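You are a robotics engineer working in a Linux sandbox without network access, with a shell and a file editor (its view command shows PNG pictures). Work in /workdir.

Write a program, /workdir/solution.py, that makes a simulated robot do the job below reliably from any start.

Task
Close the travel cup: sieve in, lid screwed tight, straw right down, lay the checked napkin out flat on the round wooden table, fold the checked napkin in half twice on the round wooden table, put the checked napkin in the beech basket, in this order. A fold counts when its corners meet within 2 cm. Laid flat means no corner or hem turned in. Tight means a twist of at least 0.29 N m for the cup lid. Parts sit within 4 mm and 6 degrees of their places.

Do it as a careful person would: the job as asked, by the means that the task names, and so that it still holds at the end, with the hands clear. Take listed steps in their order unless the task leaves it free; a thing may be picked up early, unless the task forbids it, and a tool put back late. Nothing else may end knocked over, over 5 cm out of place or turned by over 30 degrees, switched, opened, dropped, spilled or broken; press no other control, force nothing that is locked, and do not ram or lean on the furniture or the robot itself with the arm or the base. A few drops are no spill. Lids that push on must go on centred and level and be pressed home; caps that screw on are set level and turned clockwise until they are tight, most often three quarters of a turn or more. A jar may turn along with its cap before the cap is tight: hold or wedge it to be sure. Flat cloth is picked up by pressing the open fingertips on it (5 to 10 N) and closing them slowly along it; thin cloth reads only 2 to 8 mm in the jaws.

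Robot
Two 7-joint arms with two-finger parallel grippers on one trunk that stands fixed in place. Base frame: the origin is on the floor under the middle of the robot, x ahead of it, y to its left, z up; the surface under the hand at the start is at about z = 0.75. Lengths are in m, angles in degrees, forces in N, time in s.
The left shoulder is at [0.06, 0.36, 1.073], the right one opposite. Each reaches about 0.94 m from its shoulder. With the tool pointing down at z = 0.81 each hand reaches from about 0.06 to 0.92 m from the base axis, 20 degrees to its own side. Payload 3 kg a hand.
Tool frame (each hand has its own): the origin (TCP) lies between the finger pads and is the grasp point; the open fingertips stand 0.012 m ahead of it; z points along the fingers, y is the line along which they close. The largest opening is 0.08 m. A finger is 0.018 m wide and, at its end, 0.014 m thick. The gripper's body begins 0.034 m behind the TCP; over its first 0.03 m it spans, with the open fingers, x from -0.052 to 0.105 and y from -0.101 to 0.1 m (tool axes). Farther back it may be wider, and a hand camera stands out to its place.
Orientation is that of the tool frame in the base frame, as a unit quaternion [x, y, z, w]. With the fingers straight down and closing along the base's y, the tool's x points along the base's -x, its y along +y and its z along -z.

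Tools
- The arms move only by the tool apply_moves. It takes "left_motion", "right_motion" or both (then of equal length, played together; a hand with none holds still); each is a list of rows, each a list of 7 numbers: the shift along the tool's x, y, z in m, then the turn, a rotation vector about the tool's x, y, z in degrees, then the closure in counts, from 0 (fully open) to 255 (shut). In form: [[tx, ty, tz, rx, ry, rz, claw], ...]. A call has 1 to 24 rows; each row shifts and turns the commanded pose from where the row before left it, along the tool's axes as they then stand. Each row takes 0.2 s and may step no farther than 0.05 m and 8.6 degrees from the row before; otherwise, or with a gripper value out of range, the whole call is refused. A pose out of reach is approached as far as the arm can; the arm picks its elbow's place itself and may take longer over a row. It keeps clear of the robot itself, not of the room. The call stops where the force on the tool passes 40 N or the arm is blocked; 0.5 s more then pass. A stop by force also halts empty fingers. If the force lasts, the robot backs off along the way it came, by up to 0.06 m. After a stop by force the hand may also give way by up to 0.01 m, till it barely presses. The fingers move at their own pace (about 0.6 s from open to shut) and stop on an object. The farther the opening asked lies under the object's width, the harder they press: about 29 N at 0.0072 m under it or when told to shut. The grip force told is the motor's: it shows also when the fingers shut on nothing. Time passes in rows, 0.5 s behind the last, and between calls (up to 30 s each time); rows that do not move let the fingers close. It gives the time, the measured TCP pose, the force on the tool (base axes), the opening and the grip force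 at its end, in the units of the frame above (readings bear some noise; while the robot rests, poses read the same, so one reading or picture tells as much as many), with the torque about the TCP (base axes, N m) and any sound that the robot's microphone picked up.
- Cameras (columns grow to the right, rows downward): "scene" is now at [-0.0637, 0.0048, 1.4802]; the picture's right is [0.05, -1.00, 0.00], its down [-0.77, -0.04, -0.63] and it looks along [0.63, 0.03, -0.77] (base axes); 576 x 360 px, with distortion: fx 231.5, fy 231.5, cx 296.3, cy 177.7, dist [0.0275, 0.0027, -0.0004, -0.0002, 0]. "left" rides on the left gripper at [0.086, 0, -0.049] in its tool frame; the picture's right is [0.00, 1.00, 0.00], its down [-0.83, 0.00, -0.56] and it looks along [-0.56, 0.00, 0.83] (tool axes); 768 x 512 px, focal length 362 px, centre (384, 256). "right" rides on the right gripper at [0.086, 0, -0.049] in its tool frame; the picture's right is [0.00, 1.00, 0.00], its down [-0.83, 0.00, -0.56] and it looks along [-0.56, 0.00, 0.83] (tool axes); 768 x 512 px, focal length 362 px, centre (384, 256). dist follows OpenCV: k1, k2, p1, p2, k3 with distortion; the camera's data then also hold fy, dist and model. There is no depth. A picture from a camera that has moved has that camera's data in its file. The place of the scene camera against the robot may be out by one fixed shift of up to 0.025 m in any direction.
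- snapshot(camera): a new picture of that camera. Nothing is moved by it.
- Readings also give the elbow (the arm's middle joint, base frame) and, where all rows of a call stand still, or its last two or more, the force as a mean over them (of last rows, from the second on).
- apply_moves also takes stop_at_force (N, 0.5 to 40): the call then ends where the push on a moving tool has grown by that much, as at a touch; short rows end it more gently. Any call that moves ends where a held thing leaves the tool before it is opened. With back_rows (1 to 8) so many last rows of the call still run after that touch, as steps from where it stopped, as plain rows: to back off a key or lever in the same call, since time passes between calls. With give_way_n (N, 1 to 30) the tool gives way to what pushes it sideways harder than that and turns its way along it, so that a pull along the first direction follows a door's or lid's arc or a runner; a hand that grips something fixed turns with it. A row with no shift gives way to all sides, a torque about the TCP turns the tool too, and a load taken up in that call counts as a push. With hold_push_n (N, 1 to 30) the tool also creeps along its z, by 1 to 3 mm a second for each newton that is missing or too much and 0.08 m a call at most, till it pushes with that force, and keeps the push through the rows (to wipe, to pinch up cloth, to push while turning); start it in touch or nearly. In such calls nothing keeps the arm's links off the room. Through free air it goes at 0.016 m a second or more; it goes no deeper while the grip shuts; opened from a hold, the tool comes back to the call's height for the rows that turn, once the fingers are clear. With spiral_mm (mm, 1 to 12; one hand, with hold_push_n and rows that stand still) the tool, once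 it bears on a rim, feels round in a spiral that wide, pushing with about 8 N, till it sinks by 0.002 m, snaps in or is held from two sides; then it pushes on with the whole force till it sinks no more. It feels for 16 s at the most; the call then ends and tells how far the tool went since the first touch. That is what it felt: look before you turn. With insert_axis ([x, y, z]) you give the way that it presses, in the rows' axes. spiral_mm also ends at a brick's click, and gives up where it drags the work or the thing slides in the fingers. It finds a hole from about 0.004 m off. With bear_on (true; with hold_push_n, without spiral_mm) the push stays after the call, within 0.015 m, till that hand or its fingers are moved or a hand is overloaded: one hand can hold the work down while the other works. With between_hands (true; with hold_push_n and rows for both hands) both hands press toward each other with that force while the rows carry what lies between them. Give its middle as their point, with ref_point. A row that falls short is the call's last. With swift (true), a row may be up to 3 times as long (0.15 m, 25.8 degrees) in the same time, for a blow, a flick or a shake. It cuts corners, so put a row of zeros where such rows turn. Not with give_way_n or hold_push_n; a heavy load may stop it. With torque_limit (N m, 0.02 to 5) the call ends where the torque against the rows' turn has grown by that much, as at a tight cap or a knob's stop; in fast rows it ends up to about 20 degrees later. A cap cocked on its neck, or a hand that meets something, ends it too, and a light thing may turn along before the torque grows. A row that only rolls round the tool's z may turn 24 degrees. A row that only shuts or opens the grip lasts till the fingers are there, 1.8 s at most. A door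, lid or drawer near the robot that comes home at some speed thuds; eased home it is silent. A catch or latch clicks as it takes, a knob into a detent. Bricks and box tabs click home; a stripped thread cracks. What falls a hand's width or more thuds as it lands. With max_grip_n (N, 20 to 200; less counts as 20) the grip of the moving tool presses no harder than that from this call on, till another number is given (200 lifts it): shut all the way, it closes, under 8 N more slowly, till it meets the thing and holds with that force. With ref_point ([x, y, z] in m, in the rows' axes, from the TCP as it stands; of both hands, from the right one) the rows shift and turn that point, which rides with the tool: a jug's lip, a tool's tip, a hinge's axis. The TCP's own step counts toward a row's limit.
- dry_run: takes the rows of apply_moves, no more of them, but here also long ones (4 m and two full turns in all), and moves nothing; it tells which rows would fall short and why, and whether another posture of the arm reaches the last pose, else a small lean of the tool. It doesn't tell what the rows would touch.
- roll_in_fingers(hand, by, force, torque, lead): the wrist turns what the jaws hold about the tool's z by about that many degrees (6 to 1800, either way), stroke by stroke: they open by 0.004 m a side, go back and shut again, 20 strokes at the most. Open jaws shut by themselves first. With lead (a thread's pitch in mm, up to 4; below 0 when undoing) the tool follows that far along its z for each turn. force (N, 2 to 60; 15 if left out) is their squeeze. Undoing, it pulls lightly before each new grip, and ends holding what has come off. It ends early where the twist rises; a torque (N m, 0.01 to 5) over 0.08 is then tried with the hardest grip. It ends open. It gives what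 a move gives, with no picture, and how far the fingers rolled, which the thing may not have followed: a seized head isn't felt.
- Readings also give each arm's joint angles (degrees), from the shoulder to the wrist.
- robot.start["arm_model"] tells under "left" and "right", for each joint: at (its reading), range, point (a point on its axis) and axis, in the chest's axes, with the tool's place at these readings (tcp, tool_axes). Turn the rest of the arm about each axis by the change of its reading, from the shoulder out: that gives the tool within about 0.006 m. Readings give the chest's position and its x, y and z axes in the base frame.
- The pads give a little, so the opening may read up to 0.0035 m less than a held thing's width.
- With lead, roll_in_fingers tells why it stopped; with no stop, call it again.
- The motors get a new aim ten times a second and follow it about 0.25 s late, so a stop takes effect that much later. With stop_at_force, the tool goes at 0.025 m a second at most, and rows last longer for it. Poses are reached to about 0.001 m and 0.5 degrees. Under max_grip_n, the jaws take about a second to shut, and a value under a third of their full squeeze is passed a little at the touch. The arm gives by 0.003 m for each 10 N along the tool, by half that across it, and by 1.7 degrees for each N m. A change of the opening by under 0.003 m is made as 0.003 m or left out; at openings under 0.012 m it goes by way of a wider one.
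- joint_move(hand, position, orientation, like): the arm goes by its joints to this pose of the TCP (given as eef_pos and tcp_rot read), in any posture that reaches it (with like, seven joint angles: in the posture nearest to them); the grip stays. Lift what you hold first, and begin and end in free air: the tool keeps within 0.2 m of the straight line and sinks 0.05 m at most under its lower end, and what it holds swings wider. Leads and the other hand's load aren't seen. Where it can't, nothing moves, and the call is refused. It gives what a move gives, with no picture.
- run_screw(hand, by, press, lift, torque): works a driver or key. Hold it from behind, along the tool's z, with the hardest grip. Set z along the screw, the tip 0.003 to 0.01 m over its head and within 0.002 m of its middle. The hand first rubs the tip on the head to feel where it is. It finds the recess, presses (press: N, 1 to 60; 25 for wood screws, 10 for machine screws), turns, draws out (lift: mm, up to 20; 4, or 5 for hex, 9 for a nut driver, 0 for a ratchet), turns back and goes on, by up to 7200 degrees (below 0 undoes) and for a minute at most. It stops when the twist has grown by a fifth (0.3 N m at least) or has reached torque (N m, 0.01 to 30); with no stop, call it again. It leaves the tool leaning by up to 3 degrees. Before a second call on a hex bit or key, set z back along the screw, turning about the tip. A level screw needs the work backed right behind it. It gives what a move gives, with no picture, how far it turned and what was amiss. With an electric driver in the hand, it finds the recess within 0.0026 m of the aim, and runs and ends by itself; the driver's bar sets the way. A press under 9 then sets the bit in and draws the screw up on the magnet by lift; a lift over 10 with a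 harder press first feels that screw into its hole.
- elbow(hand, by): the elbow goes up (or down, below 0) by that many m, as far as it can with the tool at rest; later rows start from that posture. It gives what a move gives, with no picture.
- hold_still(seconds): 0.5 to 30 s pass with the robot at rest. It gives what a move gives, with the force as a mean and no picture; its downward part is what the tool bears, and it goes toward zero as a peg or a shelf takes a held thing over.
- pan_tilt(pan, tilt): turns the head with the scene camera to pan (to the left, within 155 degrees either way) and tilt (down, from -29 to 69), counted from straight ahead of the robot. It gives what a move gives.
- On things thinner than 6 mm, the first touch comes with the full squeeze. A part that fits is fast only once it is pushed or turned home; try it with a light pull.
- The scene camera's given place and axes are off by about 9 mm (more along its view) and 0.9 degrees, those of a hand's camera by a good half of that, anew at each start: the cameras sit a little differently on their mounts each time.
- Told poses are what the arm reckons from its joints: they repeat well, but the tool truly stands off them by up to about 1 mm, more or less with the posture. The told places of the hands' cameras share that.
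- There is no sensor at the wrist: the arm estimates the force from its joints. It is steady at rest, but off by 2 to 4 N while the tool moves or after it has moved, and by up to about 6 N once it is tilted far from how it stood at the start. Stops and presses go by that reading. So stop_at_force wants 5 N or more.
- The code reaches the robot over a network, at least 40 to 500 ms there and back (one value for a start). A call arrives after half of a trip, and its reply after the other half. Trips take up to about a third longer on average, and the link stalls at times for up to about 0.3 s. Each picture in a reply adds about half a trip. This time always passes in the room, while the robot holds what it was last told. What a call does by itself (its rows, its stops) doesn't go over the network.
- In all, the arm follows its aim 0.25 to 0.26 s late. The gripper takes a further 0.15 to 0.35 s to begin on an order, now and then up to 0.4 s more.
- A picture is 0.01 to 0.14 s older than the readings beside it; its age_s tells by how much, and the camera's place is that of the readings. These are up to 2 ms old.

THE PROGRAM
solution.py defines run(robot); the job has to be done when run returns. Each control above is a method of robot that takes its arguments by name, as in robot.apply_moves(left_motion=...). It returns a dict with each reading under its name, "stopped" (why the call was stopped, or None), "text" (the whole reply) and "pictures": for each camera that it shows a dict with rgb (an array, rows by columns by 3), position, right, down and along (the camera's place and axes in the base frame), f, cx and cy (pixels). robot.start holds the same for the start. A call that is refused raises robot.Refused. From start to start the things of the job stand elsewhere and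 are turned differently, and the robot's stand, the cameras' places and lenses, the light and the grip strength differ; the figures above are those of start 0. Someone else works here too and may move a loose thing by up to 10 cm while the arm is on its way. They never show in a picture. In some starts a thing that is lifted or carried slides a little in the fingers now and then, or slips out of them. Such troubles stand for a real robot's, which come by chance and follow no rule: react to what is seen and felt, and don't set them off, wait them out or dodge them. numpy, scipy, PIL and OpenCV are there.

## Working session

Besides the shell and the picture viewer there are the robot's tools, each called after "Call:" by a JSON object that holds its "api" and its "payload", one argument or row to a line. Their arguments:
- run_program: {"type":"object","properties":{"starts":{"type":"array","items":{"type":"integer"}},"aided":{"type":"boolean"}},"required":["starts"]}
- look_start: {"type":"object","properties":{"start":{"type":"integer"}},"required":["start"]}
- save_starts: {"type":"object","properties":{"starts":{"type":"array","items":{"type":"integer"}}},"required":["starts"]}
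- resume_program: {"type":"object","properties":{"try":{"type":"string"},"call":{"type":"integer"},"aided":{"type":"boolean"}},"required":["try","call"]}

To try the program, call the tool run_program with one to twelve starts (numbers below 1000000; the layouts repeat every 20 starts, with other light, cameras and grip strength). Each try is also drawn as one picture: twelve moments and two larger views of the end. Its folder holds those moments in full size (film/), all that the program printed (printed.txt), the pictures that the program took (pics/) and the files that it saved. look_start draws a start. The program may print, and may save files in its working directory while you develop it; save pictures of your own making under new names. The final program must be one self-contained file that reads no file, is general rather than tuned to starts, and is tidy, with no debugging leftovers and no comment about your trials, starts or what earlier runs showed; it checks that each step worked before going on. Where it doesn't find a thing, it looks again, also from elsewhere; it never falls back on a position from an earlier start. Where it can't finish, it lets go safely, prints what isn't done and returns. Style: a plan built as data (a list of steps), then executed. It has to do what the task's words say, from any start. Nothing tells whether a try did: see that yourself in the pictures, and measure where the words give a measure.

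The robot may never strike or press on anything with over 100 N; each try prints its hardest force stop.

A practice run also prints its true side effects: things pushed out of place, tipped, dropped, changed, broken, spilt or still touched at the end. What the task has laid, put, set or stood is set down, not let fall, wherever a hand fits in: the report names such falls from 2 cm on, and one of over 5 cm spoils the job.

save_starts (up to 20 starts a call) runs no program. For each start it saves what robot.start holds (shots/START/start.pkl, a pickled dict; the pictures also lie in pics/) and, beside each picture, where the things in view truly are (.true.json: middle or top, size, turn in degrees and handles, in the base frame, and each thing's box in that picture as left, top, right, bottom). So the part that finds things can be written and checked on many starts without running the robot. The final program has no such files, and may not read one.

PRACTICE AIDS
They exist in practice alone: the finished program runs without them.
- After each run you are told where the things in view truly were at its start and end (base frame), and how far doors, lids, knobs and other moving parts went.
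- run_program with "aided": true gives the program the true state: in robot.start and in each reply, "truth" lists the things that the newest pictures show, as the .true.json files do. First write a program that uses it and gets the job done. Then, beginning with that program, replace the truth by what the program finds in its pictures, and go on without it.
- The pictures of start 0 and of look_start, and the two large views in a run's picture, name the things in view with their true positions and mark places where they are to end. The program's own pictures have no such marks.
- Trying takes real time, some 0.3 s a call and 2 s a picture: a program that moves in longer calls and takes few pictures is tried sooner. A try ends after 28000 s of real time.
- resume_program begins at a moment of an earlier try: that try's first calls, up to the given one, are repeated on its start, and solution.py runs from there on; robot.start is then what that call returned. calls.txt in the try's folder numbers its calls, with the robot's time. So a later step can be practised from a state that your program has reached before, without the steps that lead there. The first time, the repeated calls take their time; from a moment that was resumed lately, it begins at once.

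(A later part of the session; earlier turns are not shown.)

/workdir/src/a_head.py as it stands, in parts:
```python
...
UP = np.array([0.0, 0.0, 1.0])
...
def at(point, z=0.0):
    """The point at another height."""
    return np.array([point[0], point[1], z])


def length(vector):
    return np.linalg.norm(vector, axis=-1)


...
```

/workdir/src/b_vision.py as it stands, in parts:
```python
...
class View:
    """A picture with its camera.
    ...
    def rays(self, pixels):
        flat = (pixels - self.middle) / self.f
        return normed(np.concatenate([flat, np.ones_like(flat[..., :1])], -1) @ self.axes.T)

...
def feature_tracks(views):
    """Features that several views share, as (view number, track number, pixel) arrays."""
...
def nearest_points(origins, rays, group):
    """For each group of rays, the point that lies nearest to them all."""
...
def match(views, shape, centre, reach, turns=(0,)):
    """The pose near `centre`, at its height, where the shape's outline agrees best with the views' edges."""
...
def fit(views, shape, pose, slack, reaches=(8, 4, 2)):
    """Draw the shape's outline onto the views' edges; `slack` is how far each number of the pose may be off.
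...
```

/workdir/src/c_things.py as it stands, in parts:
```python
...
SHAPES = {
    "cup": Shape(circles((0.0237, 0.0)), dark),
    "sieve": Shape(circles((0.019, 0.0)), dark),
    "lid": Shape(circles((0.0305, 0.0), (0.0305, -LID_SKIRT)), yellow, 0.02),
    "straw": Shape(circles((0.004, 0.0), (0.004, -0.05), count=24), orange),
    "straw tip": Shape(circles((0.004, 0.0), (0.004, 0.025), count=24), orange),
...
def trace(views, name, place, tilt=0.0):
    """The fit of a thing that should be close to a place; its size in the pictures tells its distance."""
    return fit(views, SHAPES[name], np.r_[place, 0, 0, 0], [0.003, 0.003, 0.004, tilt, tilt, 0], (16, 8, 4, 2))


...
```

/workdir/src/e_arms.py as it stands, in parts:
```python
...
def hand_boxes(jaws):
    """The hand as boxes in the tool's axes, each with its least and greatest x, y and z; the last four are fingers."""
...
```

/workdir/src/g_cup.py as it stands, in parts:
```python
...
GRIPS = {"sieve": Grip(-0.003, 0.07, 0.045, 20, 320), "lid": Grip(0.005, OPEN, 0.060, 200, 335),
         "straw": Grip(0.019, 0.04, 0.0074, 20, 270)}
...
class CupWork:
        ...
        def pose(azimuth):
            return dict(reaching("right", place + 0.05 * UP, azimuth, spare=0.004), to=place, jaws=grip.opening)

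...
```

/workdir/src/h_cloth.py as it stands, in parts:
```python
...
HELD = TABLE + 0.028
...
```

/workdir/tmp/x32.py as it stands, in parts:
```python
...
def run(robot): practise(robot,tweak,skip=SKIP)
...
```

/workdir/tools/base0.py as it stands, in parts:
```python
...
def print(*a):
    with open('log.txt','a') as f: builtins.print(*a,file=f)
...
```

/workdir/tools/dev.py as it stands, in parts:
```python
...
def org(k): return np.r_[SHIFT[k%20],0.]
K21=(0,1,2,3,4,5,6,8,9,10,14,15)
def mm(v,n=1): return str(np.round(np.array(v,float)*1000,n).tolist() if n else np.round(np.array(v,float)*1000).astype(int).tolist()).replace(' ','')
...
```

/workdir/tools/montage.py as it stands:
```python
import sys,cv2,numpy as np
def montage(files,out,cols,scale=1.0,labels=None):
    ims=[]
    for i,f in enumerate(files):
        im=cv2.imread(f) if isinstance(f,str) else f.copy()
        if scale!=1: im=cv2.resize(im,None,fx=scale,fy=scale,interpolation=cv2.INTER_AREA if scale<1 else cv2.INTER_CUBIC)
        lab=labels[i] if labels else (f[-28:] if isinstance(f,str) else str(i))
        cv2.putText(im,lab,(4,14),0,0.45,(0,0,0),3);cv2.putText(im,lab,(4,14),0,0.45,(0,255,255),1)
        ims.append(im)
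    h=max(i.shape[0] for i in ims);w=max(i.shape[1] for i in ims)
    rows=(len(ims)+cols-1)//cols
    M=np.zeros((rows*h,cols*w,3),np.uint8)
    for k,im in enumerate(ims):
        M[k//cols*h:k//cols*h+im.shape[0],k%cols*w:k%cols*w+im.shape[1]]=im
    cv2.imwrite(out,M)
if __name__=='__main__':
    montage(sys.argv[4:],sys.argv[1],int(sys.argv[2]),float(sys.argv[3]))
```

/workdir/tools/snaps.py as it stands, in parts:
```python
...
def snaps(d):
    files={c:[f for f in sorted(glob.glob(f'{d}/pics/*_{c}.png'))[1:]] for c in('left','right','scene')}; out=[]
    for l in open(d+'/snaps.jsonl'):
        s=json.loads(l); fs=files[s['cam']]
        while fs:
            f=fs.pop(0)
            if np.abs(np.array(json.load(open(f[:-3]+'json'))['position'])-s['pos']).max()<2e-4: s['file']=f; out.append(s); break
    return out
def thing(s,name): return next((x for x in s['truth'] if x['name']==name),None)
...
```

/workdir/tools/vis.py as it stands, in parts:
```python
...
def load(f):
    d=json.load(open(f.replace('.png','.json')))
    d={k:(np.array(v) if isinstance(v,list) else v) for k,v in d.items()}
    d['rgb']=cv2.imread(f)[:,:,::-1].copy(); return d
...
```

```bash
cd /workdir; cat tools/dev.py; cat tools/snaps.py; cat tools/last.sh; cut -c1-220 runs/032_start6/log.txt | sed -n 1,140p | grep -v "travel<calib" | head -130
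```

```text
import sys,glob,json,pickle,time; sys.path.insert(0,'/workdir/tools')
import cv2,numpy as np
from vis import load; from snaps import snaps,thing; from montage import montage
for _f in sorted(glob.glob('/workdir/src/[a-y]_*.py')): exec(compile(open(_f).read(),_f,'exec'))
np.set_printoptions(precision=4,suppress=True,linewidth=170)
SHIFT={**dict.fromkeys((0,2,3,6,8,14,16),(0,0)),1:(.05,.1),7:(.05,.1),4:(0,.05),11:(0,.05),5:(.05,-.05),**dict.fromkeys((9,12,13,17,18,19),(.05,.05)),10:(-.1,.1),15:(.1,0)}
def org(k): return np.r_[SHIFT[k%20],0.]
K21=(0,1,2,3,4,5,6,8,9,10,14,15)
def mm(v,n=1): return str(np.round(np.array(v,float)*1000,n).tolist() if n else np.round(np.array(v,float)*1000).astype(int).tolist()).replace(' ','')
def draw(view,shape,pose,im=None,col=(0,0,255)):
    if im is None: im=view.rgb[:,:,::-1].astype(np.uint8).copy()
    b,_=hull(shape.points,view.pixels(placed(shape.points,pose)),120)
    for p in view.pixels(placed(b,pose)):
        if view.shows(p): im[int(round(p[1])),int(round(p[0]))]=col
    return im
import json,glob,sys,numpy as np
sys.path.insert(0,'/workdir/tools'); from vis import load
def snaps(d):
    files={c:[f for f in sorted(glob.glob(f'{d}/pics/*_{c}.png'))[1:]] for c in('left','right','scene')}; out=[]
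    for l in open(d+'/snaps.jsonl'):
        s=json.loads(l); fs=files[s['cam']]
        while fs:
            f=fs.pop(0)
            if np.abs(np.array(json.load(open(f[:-3]+'json'))['position'])-s['pos']).max()<2e-4: s['file']=f; out.append(s); break
    return out
def thing(s,name): return next((x for x in s['truth'] if x['name']==name),None)
if __name__=='__main__':
    run,starts,tags=sys.argv[1],sys.argv[2].split(','),sys.argv[3].split(',')
    for k in starts:
        S=snaps(f'/workdir/runs/{run}_start{k}')
        for t in tags:
            t,_,c=t.partition(':'); m=[s['file'] for s in S if s['tag']==t and (not c or s['cam'][0]==c[0])]
            if m: print(m[-1] if len(c)<2 else m[int(c[1:])])
#!/bin/bash
# last.sh RUNDIR N cols scale : montage of the last N pictures
python3 tools/montage.py tmp/m.png ${3:-3} ${4:-0.6} $(ls runs/$1/pics/*.png | tail -n $2)
SAY 6
STEP find the things 0
#1 PIC scene first_glance<survey<_run_code cup[611,-141,814] sieve[708,-143,773] straw[711,-56,849] lid[611,-54,774]
#2 t3 travel<survey<_run_code l[420,300,1080] F[-1,1,1] T-0.3 w0.08 g0 
#4 PIC right calibrated_views<survey<_run_code cup[611,-141,814] sieve[708,-143,773] straw[711,-56,849] lid[611,-54,774]
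#6 PIC right calibrated_views<survey<_run_code cup[611,-141,814] sieve[708,-143,773] straw[711,-56,849] lid[611,-54,774]
#8 PIC right calibrated_views<survey<_run_code cup[611,-141,814] sieve[708,-143,773] straw[711,-56,849] lid[611,-54,774]
#10 PIC right calibrated_views<survey<_run_code cup[611,-141,814] sieve[708,-143,773] straw[711,-56,849] lid[611,-54,774]
#12 PIC right calibrated_views<survey<_run_code cup[611,-141,814] sieve[708,-143,773] straw[711,-56,849] lid[611,-54,774]
#14 PIC right calibrated_views<survey<_run_code cup[611,-141,814] sieve[708,-143,773] straw[711,-56,849] lid[611,-54,774]
#16 PIC right calibrated_views<survey<_run_code cup[611,-141,814] sieve[708,-143,773] straw[711,-56,849] lid[611,-54,774]
#17 t34 travel<survey<_run_code r[499,-550,1081] F[0,-2,-2] T0.22 w0.08 g0 
#19 PIC left calibrated_views<survey<_run_code cup[611,-141,814] sieve[708,-143,773] straw[711,-56,849] lid[611,-54,774]
#21 PIC left calibrated_views<survey<_run_code cup[611,-141,814] sieve[708,-143,773] straw[711,-56,849] lid[611,-54,774]
#23 PIC left calibrated_views<survey<_run_code cup[611,-141,814] sieve[708,-143,773] straw[711,-56,849] lid[611,-54,774]
#25 PIC left calibrated_views<survey<_run_code cup[611,-141,814] sieve[708,-143,773] straw[711,-56,849] lid[611,-54,774]
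#27 PIC left calibrated_views<survey<_run_code cup[611,-141,814] sieve[708,-143,773] straw[711,-56,849] lid[611,-54,774]
#28 t55 travel<survey<_run_code l[421,300,1079] F[-1,0,3] T-0.12 w0.08 g0 
STEP put the sieve in 28
#29 t62 travel<hover<pick r[708,-144,960] F[0,-4,-2] T0.12 w0.07 g0 
#30 PIC right hover<pick<seat cup[611,-141,814] sieve[708,-143,773] straw[711,-56,849] lid[611,-54,774]
#31 t64 travel<pick<seat r[711,-146,819] F[-1,-2,-2] T0.18 w0.07 g0 
#32 PIC right expect<pick<seat cup[611,-141,814] sieve[708,-143,773] straw[711,-56,849] lid[611,-54,774]
#33 t66 pick<seat<_run_code r[711,-147,797] F[0,-3,-1] T0.12 w0.07 g0 
#34 PIC right expect<pick<seat cup[611,-141,814] sieve[708,-143,773] straw[711,-56,849] lid[611,-54,774]
#35 t69 pick<seat<_run_code r[711,-146,797] F[-1,-4,0] T0.03 w0.0444 g22 
#36 t70 pick<seat<_run_code r[711,-146,841] F[1,0,-2] T-0.13 w0.0443 g22 
#37 t73 seat<_run_code<_run_module_as_main r[571,-107,1001] F[-1,0,-3] T0.0 w0.0443 g22 
#38 PIC right seat<_run_code<_run_module_as_main cup[611,-141,814] sieve[567,-104,977] straw[711,-56,849] lid[611,-54,774]
#39 t75 seat<_run_code<_run_module_as_main r[612,-142,929] F[1,-3,0] T0.01 w0.0443 g22 
#40 t77 lower<seat<_run_code r[612,-142,909] F[0,-1,0] T0.07 w0.0441 g21 stopped in row 3 (right hand): the force on the tool changed by as much as was asked
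#41 t79 seat<_run_code<_run_module_as_main r[568,-106,1001] F[2,-2,-2] T0.13 w0.0441 g22 
#42 PIC right seat<_run_code<_run_module_as_main cup[605,-137,814] sieve[562,-101,978]t12 straw[711,-56,849] lid[611,-54,774]
#43 t80 seat<_run_code<_run_module_as_main r[568,-105,1001] F[1,-1,-2] T-0.04 w0.0441 g21 
#44 t82 seat<_run_code<_run_module_as_main r[568,-105,1081] F[1,0,-3] T-0.08 w0.0441 g21 
#45 PIC right seat<_run_code<_run_module_as_main cup[605,-137,814] sieve[566,-103,1057]t1 straw[711,-56,849] lid[611,-54,774]
#46 t84 seat<_run_code<_run_module_as_main r[604,-137,929] F[1,-1,-1] T0.05 w0.0441 g21 
#47 t86 lower<seat<_run_code r[604,-136,917] F[2,-2,-2] T-0.03 w0.044 g21 stopped in row 3 (right hand): the force on the tool changed by as much as was asked
#48 t88 seat<_run_code<_run_module_as_main r[561,-100,1000] F[1,-2,-2] T-0.01 w0.0439 g21 
#49 PIC right seat<_run_code<_run_module_as_main cup[606,-137,814] sieve[556,-96,977]t13 straw[711,-56,849] lid[611,-54,774]
#50 t90 seat<_run_code<_run_module_as_main r[561,-101,1000] F[1,-3,0] T-0.14 w0.044 g21 
#51 t91 seat<_run_code<_run_module_as_main r[561,-100,1080] F[-1,-2,-4] T-0.07 w0.0439 g21 
#52 PIC right seat<_run_code<_run_module_as_main cup[606,-137,814] sieve[558,-95,1057]t13 straw[711,-56,849] lid[611,-54,774]
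#53 t93 seat<_run_code<_run_module_as_main r[561,-100,1080] F[0,-1,-3] T0.02 w0.044 g21 
Traceback (most recent call last):
  File "solution.py", line 1596, in do
    try: step.do()
         ~~~~~~~^^
  File "solution.py", line 898, in seat
    raise Failed(f"the {name} does not go onto the cup")
<run_path>.Failed: the sieve does not go onto the cup

SAY Could not put the sieve in: the sieve does not go onto the cup
#54 t96 let_go<_run_code<_run_module_as_main r[711,-146,846] F[0,-1,-2] T-0.02 w0.044 g21 
#55 t98 let_go<_run_code<_run_module_as_main r[711,-146,802] F[1,-1,1] T0.14 w0.044 g21 stopped in row 2 (right hand): the force on the tool changed by as much as was asked
#56 t101 let_go<_run_code<_run_module_as_main r[711,-147,980] F[-2,-2,-3] T0.07 w0.08 g0 
STEP put the sieve in 56
#57 t103 travel<hover<pick r[711,-147,960] F[0,-2,-2] T0.05 w0.07 g0 
#58 PIC right hover<pick<seat cup[606,-137,814] sieve[696,-135,773] straw[711,-56,849] lid[611,-54,774]
#59 t105 travel<hover<pick r[699,-138,960] F[0,-2,-2] T-0.09 w0.07 g0 
#60 PIC right hover<pick<seat cup[606,-137,814] sieve[696,-135,773] straw[711,-56,849] lid[611,-54,774]
#61 t110 travel<pick<seat r[699,-139,818] F[1,-3,0] T0.0 w0.07 g0 
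#62 PIC right expect<pick<seat cup[606,-137,814] sieve[696,-135,773] straw[711,-56,849] lid[611,-54,774]
Traceback (most recent call last):
  File "solution.py", line 1596, in do
    try: step.do()
         ~~~~~~~^^
  File "solution.py", line 881, in seat
    self.pick(name)
    ~~~~~~~~~^^^^^^
  File "solution.py", line 850, in pick
    self.expect(name)
    ~~~~~~~~~~~^^^^^^
  File "solution.py", line 840, in expect
    raise Failed(f"the {name} has moved")
<run_path>.Failed: the sieve has moved

SAY Could not put the sieve in: the sieve has moved
#63 t113 let_go<_run_code<_run_module_as_main r[699,-139,980] F[-1,-1,-2] T0.03 w0.08 g0 
STEP put the sieve in 63
#64 t115 travel<hover<pick r[699,-138,960] F[0,-1,0] T0.0 w0.07 g0 
#65 PIC right hover<pick<seat cup[606,-137,814] sieve[696,-135,773] straw[711,-56,849] lid[611,-54,774]
#66 t118 travel<pick<seat r[693,-138,818] F[0,-1,-1] T-0.03 w0.07 g0 
#67 PIC right expect<pick<seat cup[606,-137,814] sieve[696,-135,773] straw[711,-56,849] lid[611,-54,774]
#68 t120 pick<seat<_run_code r[693,-138,796] F[0,-3,-1] T0.15 w0.07 g0 
#69 PIC right expect<pick<seat cup[606,-137,814] sieve[696,-135,773] straw[711,-56,849] lid[611,-54,774]
#70 t122 pick<seat<_run_code r[693,-138,796] F[0,-3,-1] T0.16 w0.0452 g22 
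#71 t124 pick<seat<_run_code r[693,-139,841] F[0,-1,-2] T-0.12 w0.0452 g22 
#72 t126 seat<_run_code<_run_module_as_main r[650,-102,1000] F[0,0,-1] T0.09 w0.0452 g22 
#73 PIC right seat<_run_code<_run_module_as_main cup[606,-137,814] sieve[653,-100,977] straw[711,-56,849] lid[611,-54,774]
#74 t128 seat<_run_code<_run_module_as_main r[606,-138,928] F[2,-3,-2] T-0.05 w0.0452 g22 
#75 t130 lower<seat<_run_code r[606,-138,916] F[0,-2,-1] T-0.01 w0.0452 g22 stopped in row 3 (right hand): the force on the tool changed by as much as was asked
#76 t132 seat<_run_code<_run_module_as_main r[650,-101,1000] F[0,-2,0] T0.09 w0.0452 g22 
#77 PIC right seat<_run_code<_run_module_as_main cup[606,-137,814] sieve[654,-99,977]t1 straw[711,-56,849] lid[611,-54,774]
#78 t133 seat<_run_code<_run_module_as_main r[606,-138,928] F[2,-1,-1] T0.02 w0.0452 g22 
#79 t135 lower<seat<_run_code r[607,-138,916] F[2,-2,0] T0.01 w0.0452 g22 stopped in row 3 (right hand): the force on the tool changed by as much as was asked
#80 t137 seat<_run_code<_run_module_as_main r[650,-102,1080] F[0,-1,-1] T-0.07 w0.0452 g22 
#81 PIC right seat<_run_code<_run_module_as_main cup[606,-137,814] sieve[654,-99,1057]t1 straw[711,-56,849] lid[611,-54,774]
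#82 t140 seat<_run_code<_run_module_as_main r[607,-137,928] F[2,-2,0] T0.03 w0.0452 g22 
#83 t141 lower<seat<_run_code r[608,-137,916] F[1,-2,0] T0.03 w0.0452 g22 stopped in row 3 (right hand): the force on the tool changed by as much as was asked
#84 t143 seat<_run_code<_run_module_as_main r[651,-100,1000] F[-1,-2,-3] T-0.16 w0.0452 g22 
#85 PIC right seat<_run_code<_run_module_as_main cup[606,-137,814] sieve[655,-98,977]t2 straw[711,-56,849] lid[611,-54,774]
#86 t145 seat<_run_code<_run_module_as_main r[606,-138,928] F[1,0,-2] T0.01 w0.0452 g22 
#87 t147 lower<seat<_run_code r[606,-137,916] F[0,-2,-2] T-0.06 w0.0452 g22 stopped in row 3 (right hand): the force on the tool changed by as much as was asked
#88 t149 seat<_run_code<_run_module_as_main r[651,-101,1080] F[-1,-1,-2] T0.01 w0.0452 g22 
#89 PIC right seat<_run_code<_run_module_as_main cup[605,-137,814] sieve[655,-98,1058]t6 straw[711,-56,849] lid[611,-54,774]
#90 t151 seat<_run_code<_run_module_as_main r[650,-101,1081] F[1,-2,-1] T0.0 w0.0452 g23 
Traceback (most recent call last):
  File "solution.py", line 1596, in do
    try: step.do()
         ~~~~~~~^^
  File "solution.py", line 898, in seat
    raise Failed(f"the {name} does not go onto the cup")
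<run_path>.Failed: the sieve does not go onto the cup

SAY Could not put the sieve in: the sieve does not go onto the cup
#91 t153 let_go<_run_code<_run_module_as_main r[694,-138,847] F[0,-1,-1] T-0.09 w0.0452 g22 
#92 t156 let_go<_run_code<_run_module_as_main r[694,-138,797] F[0,-2,0] T0.01 w0.0452 g22 stopped in row 2 (right hand): the force on the tool changed by as much as was asked
#93 t159 let_go<_run_code<_run_module_as_main r[694,-138,980] F[0,-1,-3] T-0.01 w0.08 g0 
SAY undone 4 t 159
STEP lay the napkin out flat 93
#94 t162 travel<look<flatten r[609,-364,1091] F[0,0,-2] T-0.06 w0.08 g0 
#95 PIC right look<flatten<_run_code [[650,-320,752],[642,-410,751],[563,-534,751],[457,-339,752]] 0.32 0.801
#96 t166 travel<land<slide r[465,-362,835] F[0,-1,0] T0.32 w0.012 g0 
#97 t167 land<slide<draw_out r[466,-363,766] F[1,-1,0] T0.14 w0.0119 g0 
#98 t169 land<slide<draw_out r[466,-363,764] F[-1,-1,9] T-0.03 w0.0119 g0 
#99 t171 slide<draw_out<flatten r[439,-257,764] F[1,-2,6] T0.19 w0.0122 g0 
#100 t172 slide<draw_out<flatten r[438,-256,818] F[2,-2,-2] T-0.15 w0.012 g0 
```

```bash
cd /workdir; cat > tmp/an32.py <<'E'
from dev import *
def views_of(S,cam,tag,mount=np.zeros(6)):
    out=[]
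    for s in S:
        if s['cam']==cam and s['tag'].startswith(tag): out.append(mk(s,mount))
    return out
def mk(s,mount):
    cam=s['cam']; R=Rotation.from_quat(s[cam+'_tcp_rot']).as_matrix()
    corners=[list(itertools.product(*b.reshape(3,2))) for b in hand_boxes(s[cam+'_width'])]
    return View(load(s['file']),mount,(np.array(s[cam+'_eef_pos'])+np.array(corners)@R.T)[-4:])
def state(run,k,key,which=0):
    fs=sorted(glob.glob(f'/workdir/runs/{run}_start{k}/state_{key}_*.pkl'),key=lambda f:int(f.split('_')[-1][:-4])); return pickle.load(open(fs[which],'rb'))
def tri(views):
    seen_in,track,pixels=feature_tracks(views)
    o=np.array([v.position for v in views])[seen_in]; r=np.array([views[i].rays(p) for i,p in zip(seen_in,pixels)])
    P=nearest_points(o,r,track); n=np.bincount(track)
    err=np.array([length(views[i].pixels(P[t])-p) for i,t,p in zip(seen_in,track,pixels)])
    worst=np.zeros(len(P)); np.maximum.at(worst,track,err)
    return P[worst<1.5],n[worst<1.5]
if __name__=='__main__':
  for k in K21:
    S=snaps(f'/workdir/runs/032_start{k}'); st=state('032',k,'sieve')['scene']; O=org(k)
    line=f'{k:2d}'
    for cam in('right','left'):
        m=st['mounts'][cam]; V=views_of(S,cam,'calib',m); P,n=tri(V)
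        z=P[:,2]; t=np.abs(z-.75)<.012
        line+=f' | {cam[0]} {mm(m[:3])} {np.round(np.degrees(m[3:]),2)} n{len(P)} table{t.sum()} z{1000*(np.median(z[t])-.75):.1f}'
    print(line,'cup',mm(st['poses']['cup'][:2]-O[:2]-[.611,-.141]),'sv',mm(st['poses']['sieve'][:2]-O[:2]-[.708,-.143]))
E
cd tools && PYTHONPATH=/workdir/tools python3 ../tmp/an32.py; python3 - <<'E'
import json
for l in open('/workdir/runs/032_start6/snaps.jsonl'):
    s=json.loads(l); print([(t['name'],t.get('centre'),t.get('top_z')) for t in s['truth']]); break
E
```

```text
[('travel cup', [0.611, -0.141, 0.814], None), ('pip sieve', [0.708, -0.143, 0.773], None), ('drinking straw', [0.711, -0.056, 0.849], None), ('cup lid', [0.611, -0.054, 0.774], None), ('checked napkin', [0.548, -0.379, 0.767], 0.801), ('round wooden table', None, None), ('beech basket inside', None, None), ('cup tray', [0.656, -0.101, 0.772], None)]Traceback (most recent call last):
  File "/workdir/tools/../tmp/an32.py", line 1, in <module>
    from dev import *
  File "/workdir/tools/dev.py", line 2, in <module>
    import cv2,numpy as np
ModuleNotFoundError: No module named 'cv2'
```

```bash
cd /workdir; cat > tmp/an32b.py <<'E'
import sys; sys.path.insert(0,"/workdir/tmp")
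from an32 import *
NAMES={'cup':'travel cup','sieve':'pip sieve','lid':'cup lid','straw':'drinking straw'}
TOP={'cup':.060,'sieve':.020,'lid':.010,'straw':.095}
def truth(s,name):
    t=thing(s,NAMES[name]); return None if t is None else np.array(t['centre'])+TOP[name]*UP
if __name__=='__main__':
  for k in K21:
    S=snaps(f'/workdir/runs/032_start{k}'); st=state('032',k,'sieve')['scene']; O=org(k)
    for s in S:
        if s['cam']!='right' or not s['tag'].startswith(('hover<pick<seat','seat')): continue
        v=mk(s,st['mounts']['right']); line=f"{k:2d} #{s['call']} {s['tag'][:5]}"
        held=s['right_width']<.065
        for name in('cup','sieve','lid'):
            T=truth(s,name)
            if T is None: continue
            if held and T[2]>.93:
                f=trace([v],name,np.array(s['right_eef_pos'])+GRIPS[name].depth*UP,1.5); line+=f" HELD {name} {mm(f.pose[:3]-T)} t{f.pose[3:5].round(1)} s{f.support[0]:.2f}"
            elif not (name=='cup' and truth(s,'sieve') is not None and .85<truth(s,'sieve')[2]<.9):
                p=match([v],SHAPES[name],T,.05); f=fit([v],SHAPES[name],p,[.005,.005,.003,0,0,0]); line+=f" {name} {mm(f.pose[:3]-T)} s{f.support[0]:.2f}"
        print(line)
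E
python3 tmp/an32b.py
```

```text
 0 #30 hover cup [-0.7,-0.9,-0.6] s1.00 sieve [-0.1,-1.5,0.5] s0.99 lid [-0.8,-0.5,0.4] s0.97
 0 #35 hover cup [-0.8,-0.7,-0.4] s1.00 sieve [-0.1,-0.5,-0.3] s1.00 lid [-0.4,-0.8,1.2] s0.97
 0 #37 hover cup [-0.9,-0.9,0.3] s1.00 sieve [-0.8,-0.8,0.9] s1.00 lid [-0.4,-1.6,1.8] s0.79
 0 #45 seat< cup [-0.8,-0.9,0.5] s1.00 HELD sieve [-2.2,-2.3,0.8] t[-0.4  0.1] s0.77 lid [-0.6,-1.4,3.0] s0.91
 0 #49 seat< cup [-1.2,-1.0,0.4] s1.00 HELD sieve [-3.4,-3.4,-0.3] t[ 4.4 -5.4] s0.78 lid [-0.7,-1.1,2.6] s0.92
 0 #52 seat< cup [-1.0,-0.9,0.0] s1.00 HELD sieve [-1.8,-1.7,0.3] t[-0.  -0.1] s0.80 lid [0.4,3.3,-4.8] s0.94
 0 #56 seat< cup [-1.4,-1.0,0.2] s1.00 HELD sieve [-2.3,-2.2,0.8] t[ 0.9 -0.4] s0.80 lid [-0.9,-1.0,3.3] s0.91
 0 #60 seat< cup [-0.3,-0.4,0.2] s1.00 HELD sieve [-0.7,-0.0,-3.1] t[ 5.3 -5.2] s0.64 lid [0.3,3.8,-7.6] s0.98
 0 #66 hover cup [-0.4,-0.2,0.4] s1.00 sieve [-1.2,-0.9,0.1] s1.00 lid [-0.4,-1.2,2.2] s0.80
 0 #74 seat< cup [-0.4,-0.3,0.4] s1.00 HELD sieve [-2.4,-2.0,-0.2] t[-0.3  0. ] s0.79 lid [-0.6,-1.0,2.2] s0.91
 0 #81 hover sieve [0.3,-1.1,1.4] s0.59 lid [0.4,-1.3,3.7] s0.93
 0 #89 seat< sieve [-1.1,-1.3,1.4] s0.96 HELD lid [-1.0,-0.9,0.2] t[0.8 0.4] s0.90
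 1 #30 hover cup [-2.9,1.3,-2.3] s1.00 sieve [-1.2,0.6,-0.8] s1.00 lid [-2.2,1.5,-0.5] s0.99
 1 #38 seat< cup [-1.1,0.7,-0.7] s0.98 HELD sieve [0.2,0.1,-1.1] t[-0.2 -0.3] s0.81 lid [-1.1,0.6,0.9] s0.97
 1 #45 hover sieve [-0.4,0.8,1.0] s0.77 lid [-0.8,0.8,0.8] s0.95
 1 #53 seat< sieve [-1.2,0.4,0.5] s1.00 HELD lid [-1.5,0.5,-1.1] t[ 0.2 -0.4] s0.91
 2 #30 hover cup [-2.5,1.3,-1.0] s1.00 sieve [-0.3,0.7,0.2] s1.00 lid [-0.9,1.7,1.2] s0.99
 2 #38 seat< cup [-0.3,1.1,1.2] s0.96 HELD sieve [0.3,-0.3,0.9] t[-0.2 -0.3] s0.80 lid [-0.1,0.9,2.9] s0.95
 2 #45 hover sieve [0.1,1.5,2.7] s0.78 lid [0.5,0.8,2.9] s0.99
 2 #53 seat< sieve [-0.3,1.3,1.9] s1.00 HELD lid [0.7,1.4,1.2] t[1.2 0.7] s0.95
 3 #30 hover cup [0.3,-0.6,-0.4] s1.00 sieve [0.4,-1.1,1.6] s1.00 lid [-0.6,-0.1,0.6] s1.00
 3 #38 seat< cup [-0.3,-0.5,-0.5] s1.00 HELD sieve [1.3,-1.4,-0.9] t[0.1 0.1] s0.79 lid [-0.7,-0.4,0.4] s0.96
 3 #45 hover sieve [1.1,0.1,1.0] s0.89 lid [-0.5,-0.0,-0.4] s0.97
 3 #53 seat< sieve [0.3,-0.4,1.2] s1.00 HELD lid [0.5,-1.0,-1.3] t[0.7 0.2] s0.95
 4 #30 hover cup [-0.7,-0.3,0.1] s1.00 sieve [0.7,-0.6,1.0] s0.99 lid [1.7,-0.4,-19.0] s0.31
 4 #39 hover cup [-0.6,-0.2,0.2] s1.00 sieve [1.0,-0.6,1.0] s0.97 lid [1.7,-0.3,-16.2] s0.33
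 4 #47 seat< cup [1.1,1.0,3.2] s0.85 HELD sieve [1.8,-0.8,1.5] t[-0.2 -0.2] s0.81 lid [1.0,-0.5,5.3] s0.89
 4 #51 seat< cup [1.0,0.9,2.6] s0.84 HELD sieve [2.9,-3.8,0.9] t[7.1 6.6] s0.89 lid [0.7,-0.8,5.6] s0.86
 4 #54 seat< cup [0.7,0.4,3.4] s1.00 HELD sieve [0.5,-0.9,1.7] t[-0.1  0.1] s0.81 lid [0.4,1.3,4.5] s1.00
 4 #61 hover sieve [1.4,-0.4,2.7] s0.66 lid [0.7,-0.0,2.6] s0.92
 4 #69 seat< sieve [0.8,-1.0,2.5] s0.90 HELD lid [0.4,-0.7,1.9] t[0.5 0.1] s1.00
 5 #30 hover cup [-2.1,0.1,-0.0] s1.00 sieve [-0.8,-0.5,0.2] s1.00 lid [-1.9,0.7,0.9] s1.00
 5 #38 seat< cup [-0.5,-0.3,0.8] s0.93 HELD sieve [1.5,-1.1,1.2] t[-0.6  0.1] s0.82 lid [-0.7,0.1,0.6] s0.97
 5 #45 hover sieve [0.7,-0.7,2.2] s0.79 lid [-0.2,0.0,1.5] s0.97
 5 #53 seat< sieve [0.2,-1.2,2.7] s1.00 HELD lid [0.2,-0.3,1.3] t[0.3 1.4] s0.85
 6 #30 hover cup [4.9,-3.5,1.9] s1.00 sieve [2.8,-2.6,2.2] s1.00 lid [1.3,-1.7,2.9] s0.98
 6 #38 seat< cup [2.5,-2.4,-0.5] s1.00 HELD sieve [5.7,-4.8,-0.3] t[0.5 1. ] s0.84 lid [1.0,-1.0,0.8] s0.96
 6 #42 seat< cup [2.6,-2.7,-0.2] s1.00 HELD sieve [7.2,-5.3,-1.2] t[5.3 9.6] s0.59 lid [0.7,-0.1,-0.3] s0.93
 6 #45 seat< cup [1.6,-1.6,1.4] s1.00 HELD sieve [4.9,-5.0,0.5] t[1.4 1.5] s0.83 lid [-0.6,2.7,-2.5] s0.92
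 6 #49 seat< cup [2.9,-2.8,0.3] s1.00 HELD sieve [6.0,-3.4,0.5] t[-2.7  4.1] s0.25 lid [1.0,-1.0,1.6] s0.94
 6 #52 seat< cup [1.7,-1.5,1.5] s1.00 HELD sieve [7.1,-9.4,6.5] t[-5.9  6.1] s0.35 lid [-0.5,4.2,-6.0] s0.98
 6 #58 hover cup [5.4,-4.1,2.2] s1.00 sieve [2.6,-2.8,2.3] s1.00 lid [0.6,-1.5,2.4] s1.00
 6 #60 hover cup [4.8,-3.7,1.6] s1.00 sieve [2.5,-2.7,2.5] s1.00 lid [1.1,-1.5,2.6] s0.99
 6 #65 hover cup [-2.4,-3.0,-1.3] s1.00 sieve [-3.1,-2.3,2.0] s1.00 lid [-1.9,-1.4,-0.4] s0.71
 6 #73 seat< cup [-2.3,-2.2,-0.7] s1.00 HELD sieve [-5.1,-4.1,-0.2] t[ 0.5 -0.6] s0.85 lid [-1.5,-0.2,-0.2] s0.94
 6 #77 seat< cup [-2.3,-2.3,-0.5] s1.00 HELD sieve [-6.0,-4.2,-0.6] t[ 1.1 -1.4] s0.83 lid [-1.3,-0.4,0.2] s0.93
 6 #81 seat< cup [-1.2,-1.2,-1.1] s1.00 HELD sieve [-5.8,-4.2,-0.8] t[ 1.2 -1.7] s0.88 lid [0.7,4.7,-8.1] s0.84
 6 #85 seat< cup [-2.3,-2.2,-1.1] s1.00 HELD sieve [-6.1,-4.3,-1.0] t[ 1.6 -2.4] s0.83 lid [-1.2,-0.6,0.1] s0.92
 6 #89 seat< cup [-1.5,-1.3,-0.8] s1.00 HELD sieve [-7.1,-5.1,-1.0] t[ 4.1 -5.7] s0.89 lid [-0.4,1.4,-0.6] s0.88
 8 #30 hover cup [-0.3,0.3,0.4] s1.00 sieve [0.3,0.0,0.9] s0.99 lid [2.5,-1.6,-19.1] s0.36
 8 #38 seat< cup [0.1,-0.2,1.6] s0.93 HELD sieve [1.8,-1.9,1.8] t[ 0.1 -0.3] s0.83 lid [0.3,-1.6,6.4] s0.94
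 8 #45 hover sieve [1.3,0.3,2.7] s0.78 lid [1.0,-0.6,4.8] s1.00
 8 #53 seat< sieve [0.5,-0.1,2.4] s0.93 HELD lid [0.6,-0.2,1.4] t[-0.   0.2] s0.94
 9 #30 hover cup [-1.8,-0.5,0.5] s1.00 sieve [-0.3,-1.6,2.4] s1.00 lid [-1.6,-0.3,1.3] s1.00
 9 #35 hover cup [-2.1,-0.6,0.8] s1.00 sieve [-1.0,-1.3,1.4] s1.00 lid [-1.8,-0.4,1.6] s1.00
 9 #37 hover cup [45.7,19.1,2.9] s0.09 sieve [-1.2,-0.8,2.0] s1.00 lid [-0.7,-0.5,2.6] s0.97
 9 #42 hover cup [-0.6,-0.0,2.6] s1.00 sieve [-1.0,-0.6,1.9] s1.00 lid [-0.6,-0.2,2.5] s1.00
 9 #51 seat< cup [-0.1,-0.7,2.4] s1.00 HELD sieve [3.6,-0.6,3.8] t[-1.9 -0.6] s0.81 lid [0.3,-0.6,2.6] s1.00
 9 #55 seat< cup [0.1,-1.2,2.3] s1.00 HELD sieve [4.9,0.0,4.2] t[-4.4  5. ] s0.68 lid [0.3,-0.9,2.4] s1.00
 9 #58 seat< cup [-0.1,-0.9,1.4] s1.00 HELD sieve [3.4,-1.6,3.9] t[-0.4 -0.4] s0.62 lid [-0.1,2.6,-4.3] s0.92
 9 #62 seat< cup [-0.3,-1.2,2.3] s1.00 HELD sieve [1.7,-1.2,2.0] t[2.4 3.2] s0.75 lid [-0.3,-0.9,2.3] s1.00
 9 #65 seat< cup [0.0,-0.9,2.1] s1.00 HELD sieve [3.9,-1.0,5.1] t[-3.9 -1.4] s0.49 lid [-0.2,2.9,-5.5] s0.96
10 #30 hover cup [-0.5,-0.7,0.2] s1.00 sieve [0.8,-1.3,1.7] s1.00 lid [-0.7,-0.0,1.2] s1.00
10 #38 seat< cup [0.5,-1.1,0.8] s1.00 HELD sieve [1.4,-2.1,1.2] t[0.1 0. ] s0.91 lid [0.3,-0.5,0.9] s0.97
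10 #45 hover sieve [1.6,-1.0,2.7] s0.89 lid [0.7,-0.8,1.5] s0.99
10 #53 seat< sieve [0.8,-1.4,2.8] s1.00 HELD lid [1.2,-1.4,1.3] t[ 0.9 -0. ] s0.94
10 #57 seat< sieve [1.2,-1.1,2.7] s1.00 HELD lid [0.9,-1.6,1.1] t[ 0.8 -0. ] s0.93
10 #61 seat< sieve [0.3,-1.4,1.6] s1.00 HELD lid [0.6,-1.4,0.6] t[1.2 0.1] s0.87
10 #65 seat< sieve [0.8,-1.5,2.7] s1.00 HELD lid [1.0,-2.1,1.2] t[ 0.6 -0.1] s0.92
14 #30 hover cup [-0.3,0.3,-0.6] s1.00 sieve [0.6,-0.2,0.6] s1.00 lid [-0.4,0.6,0.6] s0.99
14 #38 seat< cup [0.4,0.3,0.3] s0.97 HELD sieve [1.1,-0.2,0.6] t[-0.1 -0.3] s0.80 lid [0.5,0.4,1.6] s0.97
14 #45 hover sieve [0.8,0.1,1.9] s0.78 lid [0.2,0.4,1.0] s0.96
14 #53 seat< sieve [0.2,-0.3,1.9] s0.96 HELD lid [0.9,0.5,0.5] t[0.7 1.7] s0.96
15 #30 hover cup [-0.5,0.2,-1.4] s0.99 sieve [0.5,-0.2,-0.1] s1.00 lid [-0.4,0.7,0.0] s1.00
15 #38 seat< cup [1.4,0.3,4.3] s0.78 HELD sieve [1.1,-0.6,-0.5] t[-0.1  0. ] s0.76 lid [0.3,0.7,-0.5] s0.98
15 #45 hover sieve [0.9,-0.1,1.2] s0.76 lid [0.4,0.3,-0.2] s0.94
15 #53 seat< sieve [0.1,-0.6,1.3] s1.00 HELD lid [1.3,-0.2,-0.7] t[0.4 1.5] s0.92
```

```bash
cd /workdir; python3 - <<'E'
import sys; sys.path.insert(0,"/workdir/tmp")
from an32 import *
S=snaps('/workdir/runs/032_start6'); f={s['call']:s['file'] for s in S}
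S2=snaps('/workdir/runs/032_start9'); f2={s['call']:s['file'] for s in S2}
montage('tmp/m.png',2,1.0,[f[4],f[38],f2[19],f2[16]]) if 0 else None
import subprocess; subprocess.run(['python3','tools/montage.py','tmp/m.png','2','1.0',f[4],f[38],f2[19],f2[16]])
E
```

```text
(no output)
```

View /workdir/tmp/m.png

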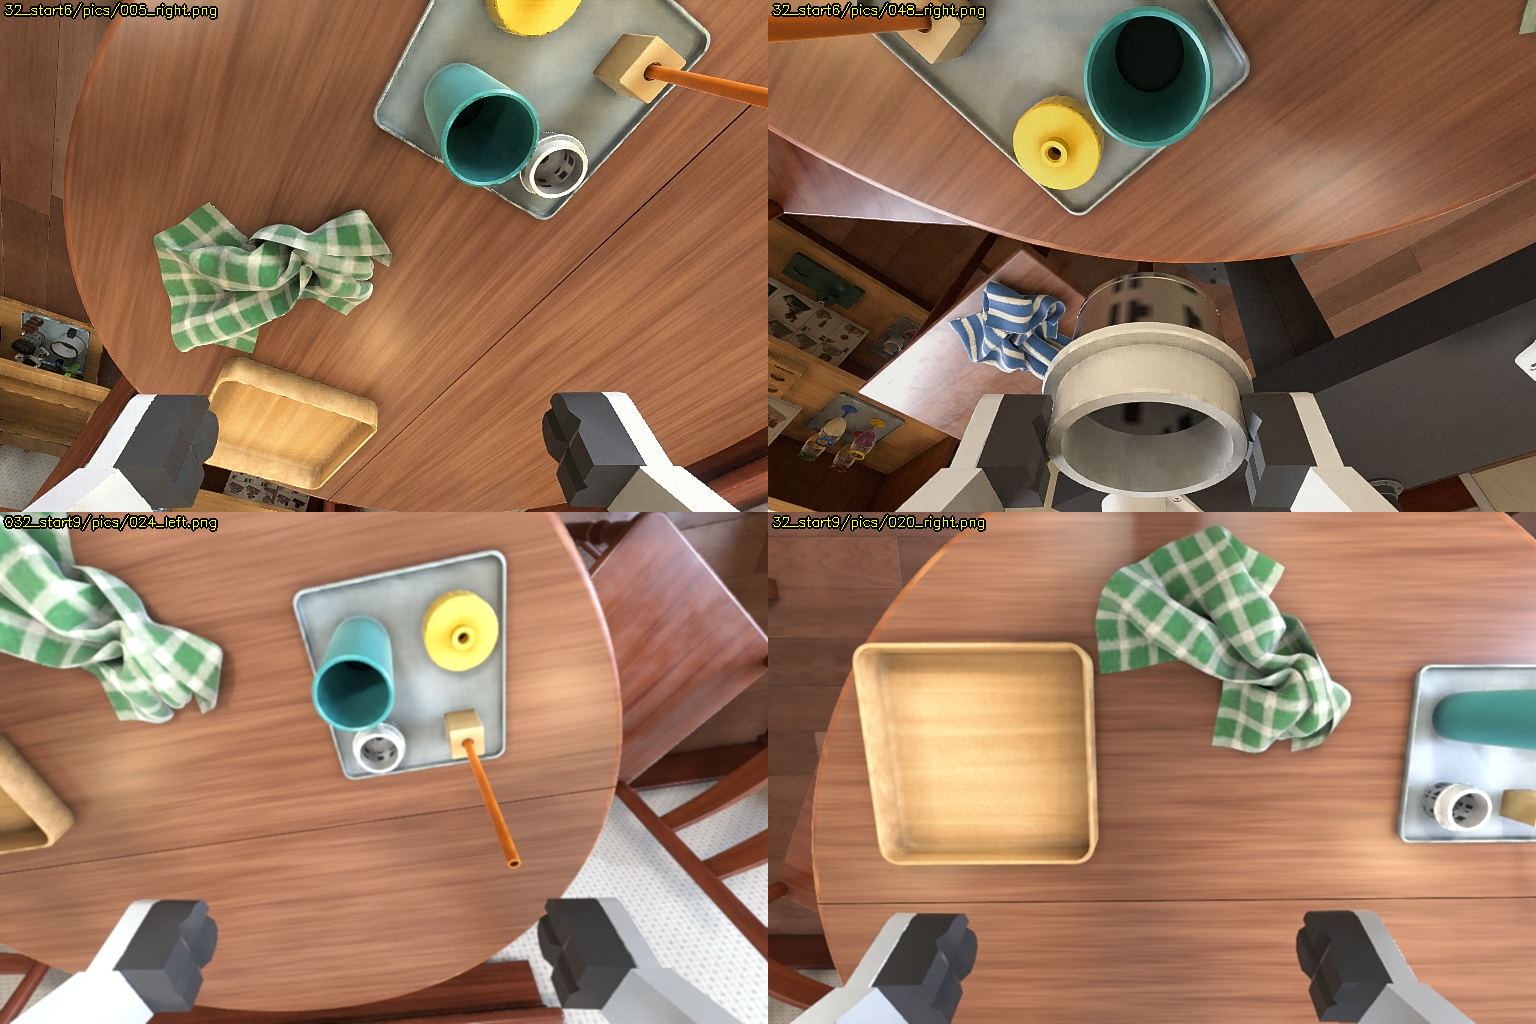

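```bash
cd /workdir; cat > tmp/fing.py <<'E'
import sys; sys.path.insert(0,"/workdir/tmp")
from an32 import *
ims=[]
for k in K21:
    S=snaps(f'/workdir/runs/032_start{k}')
    for cam in('right','left'):
        V=views_of(S,cam,'calib'); R=np.array([v.rgb for v in V])
        med=np.median(R,0); ims.append(np.hstack([med[350:,60:260],med[350:,508:708]]))
ims=[np.hstack(ims[i:i+4]) for i in range(0,24,4)]
cv2.imwrite('tmp/m.png',np.vstack(ims)[:,:,::-1].astype(np.uint8))
E
python3 tmp/fing.py
```

```text
(no output)
```

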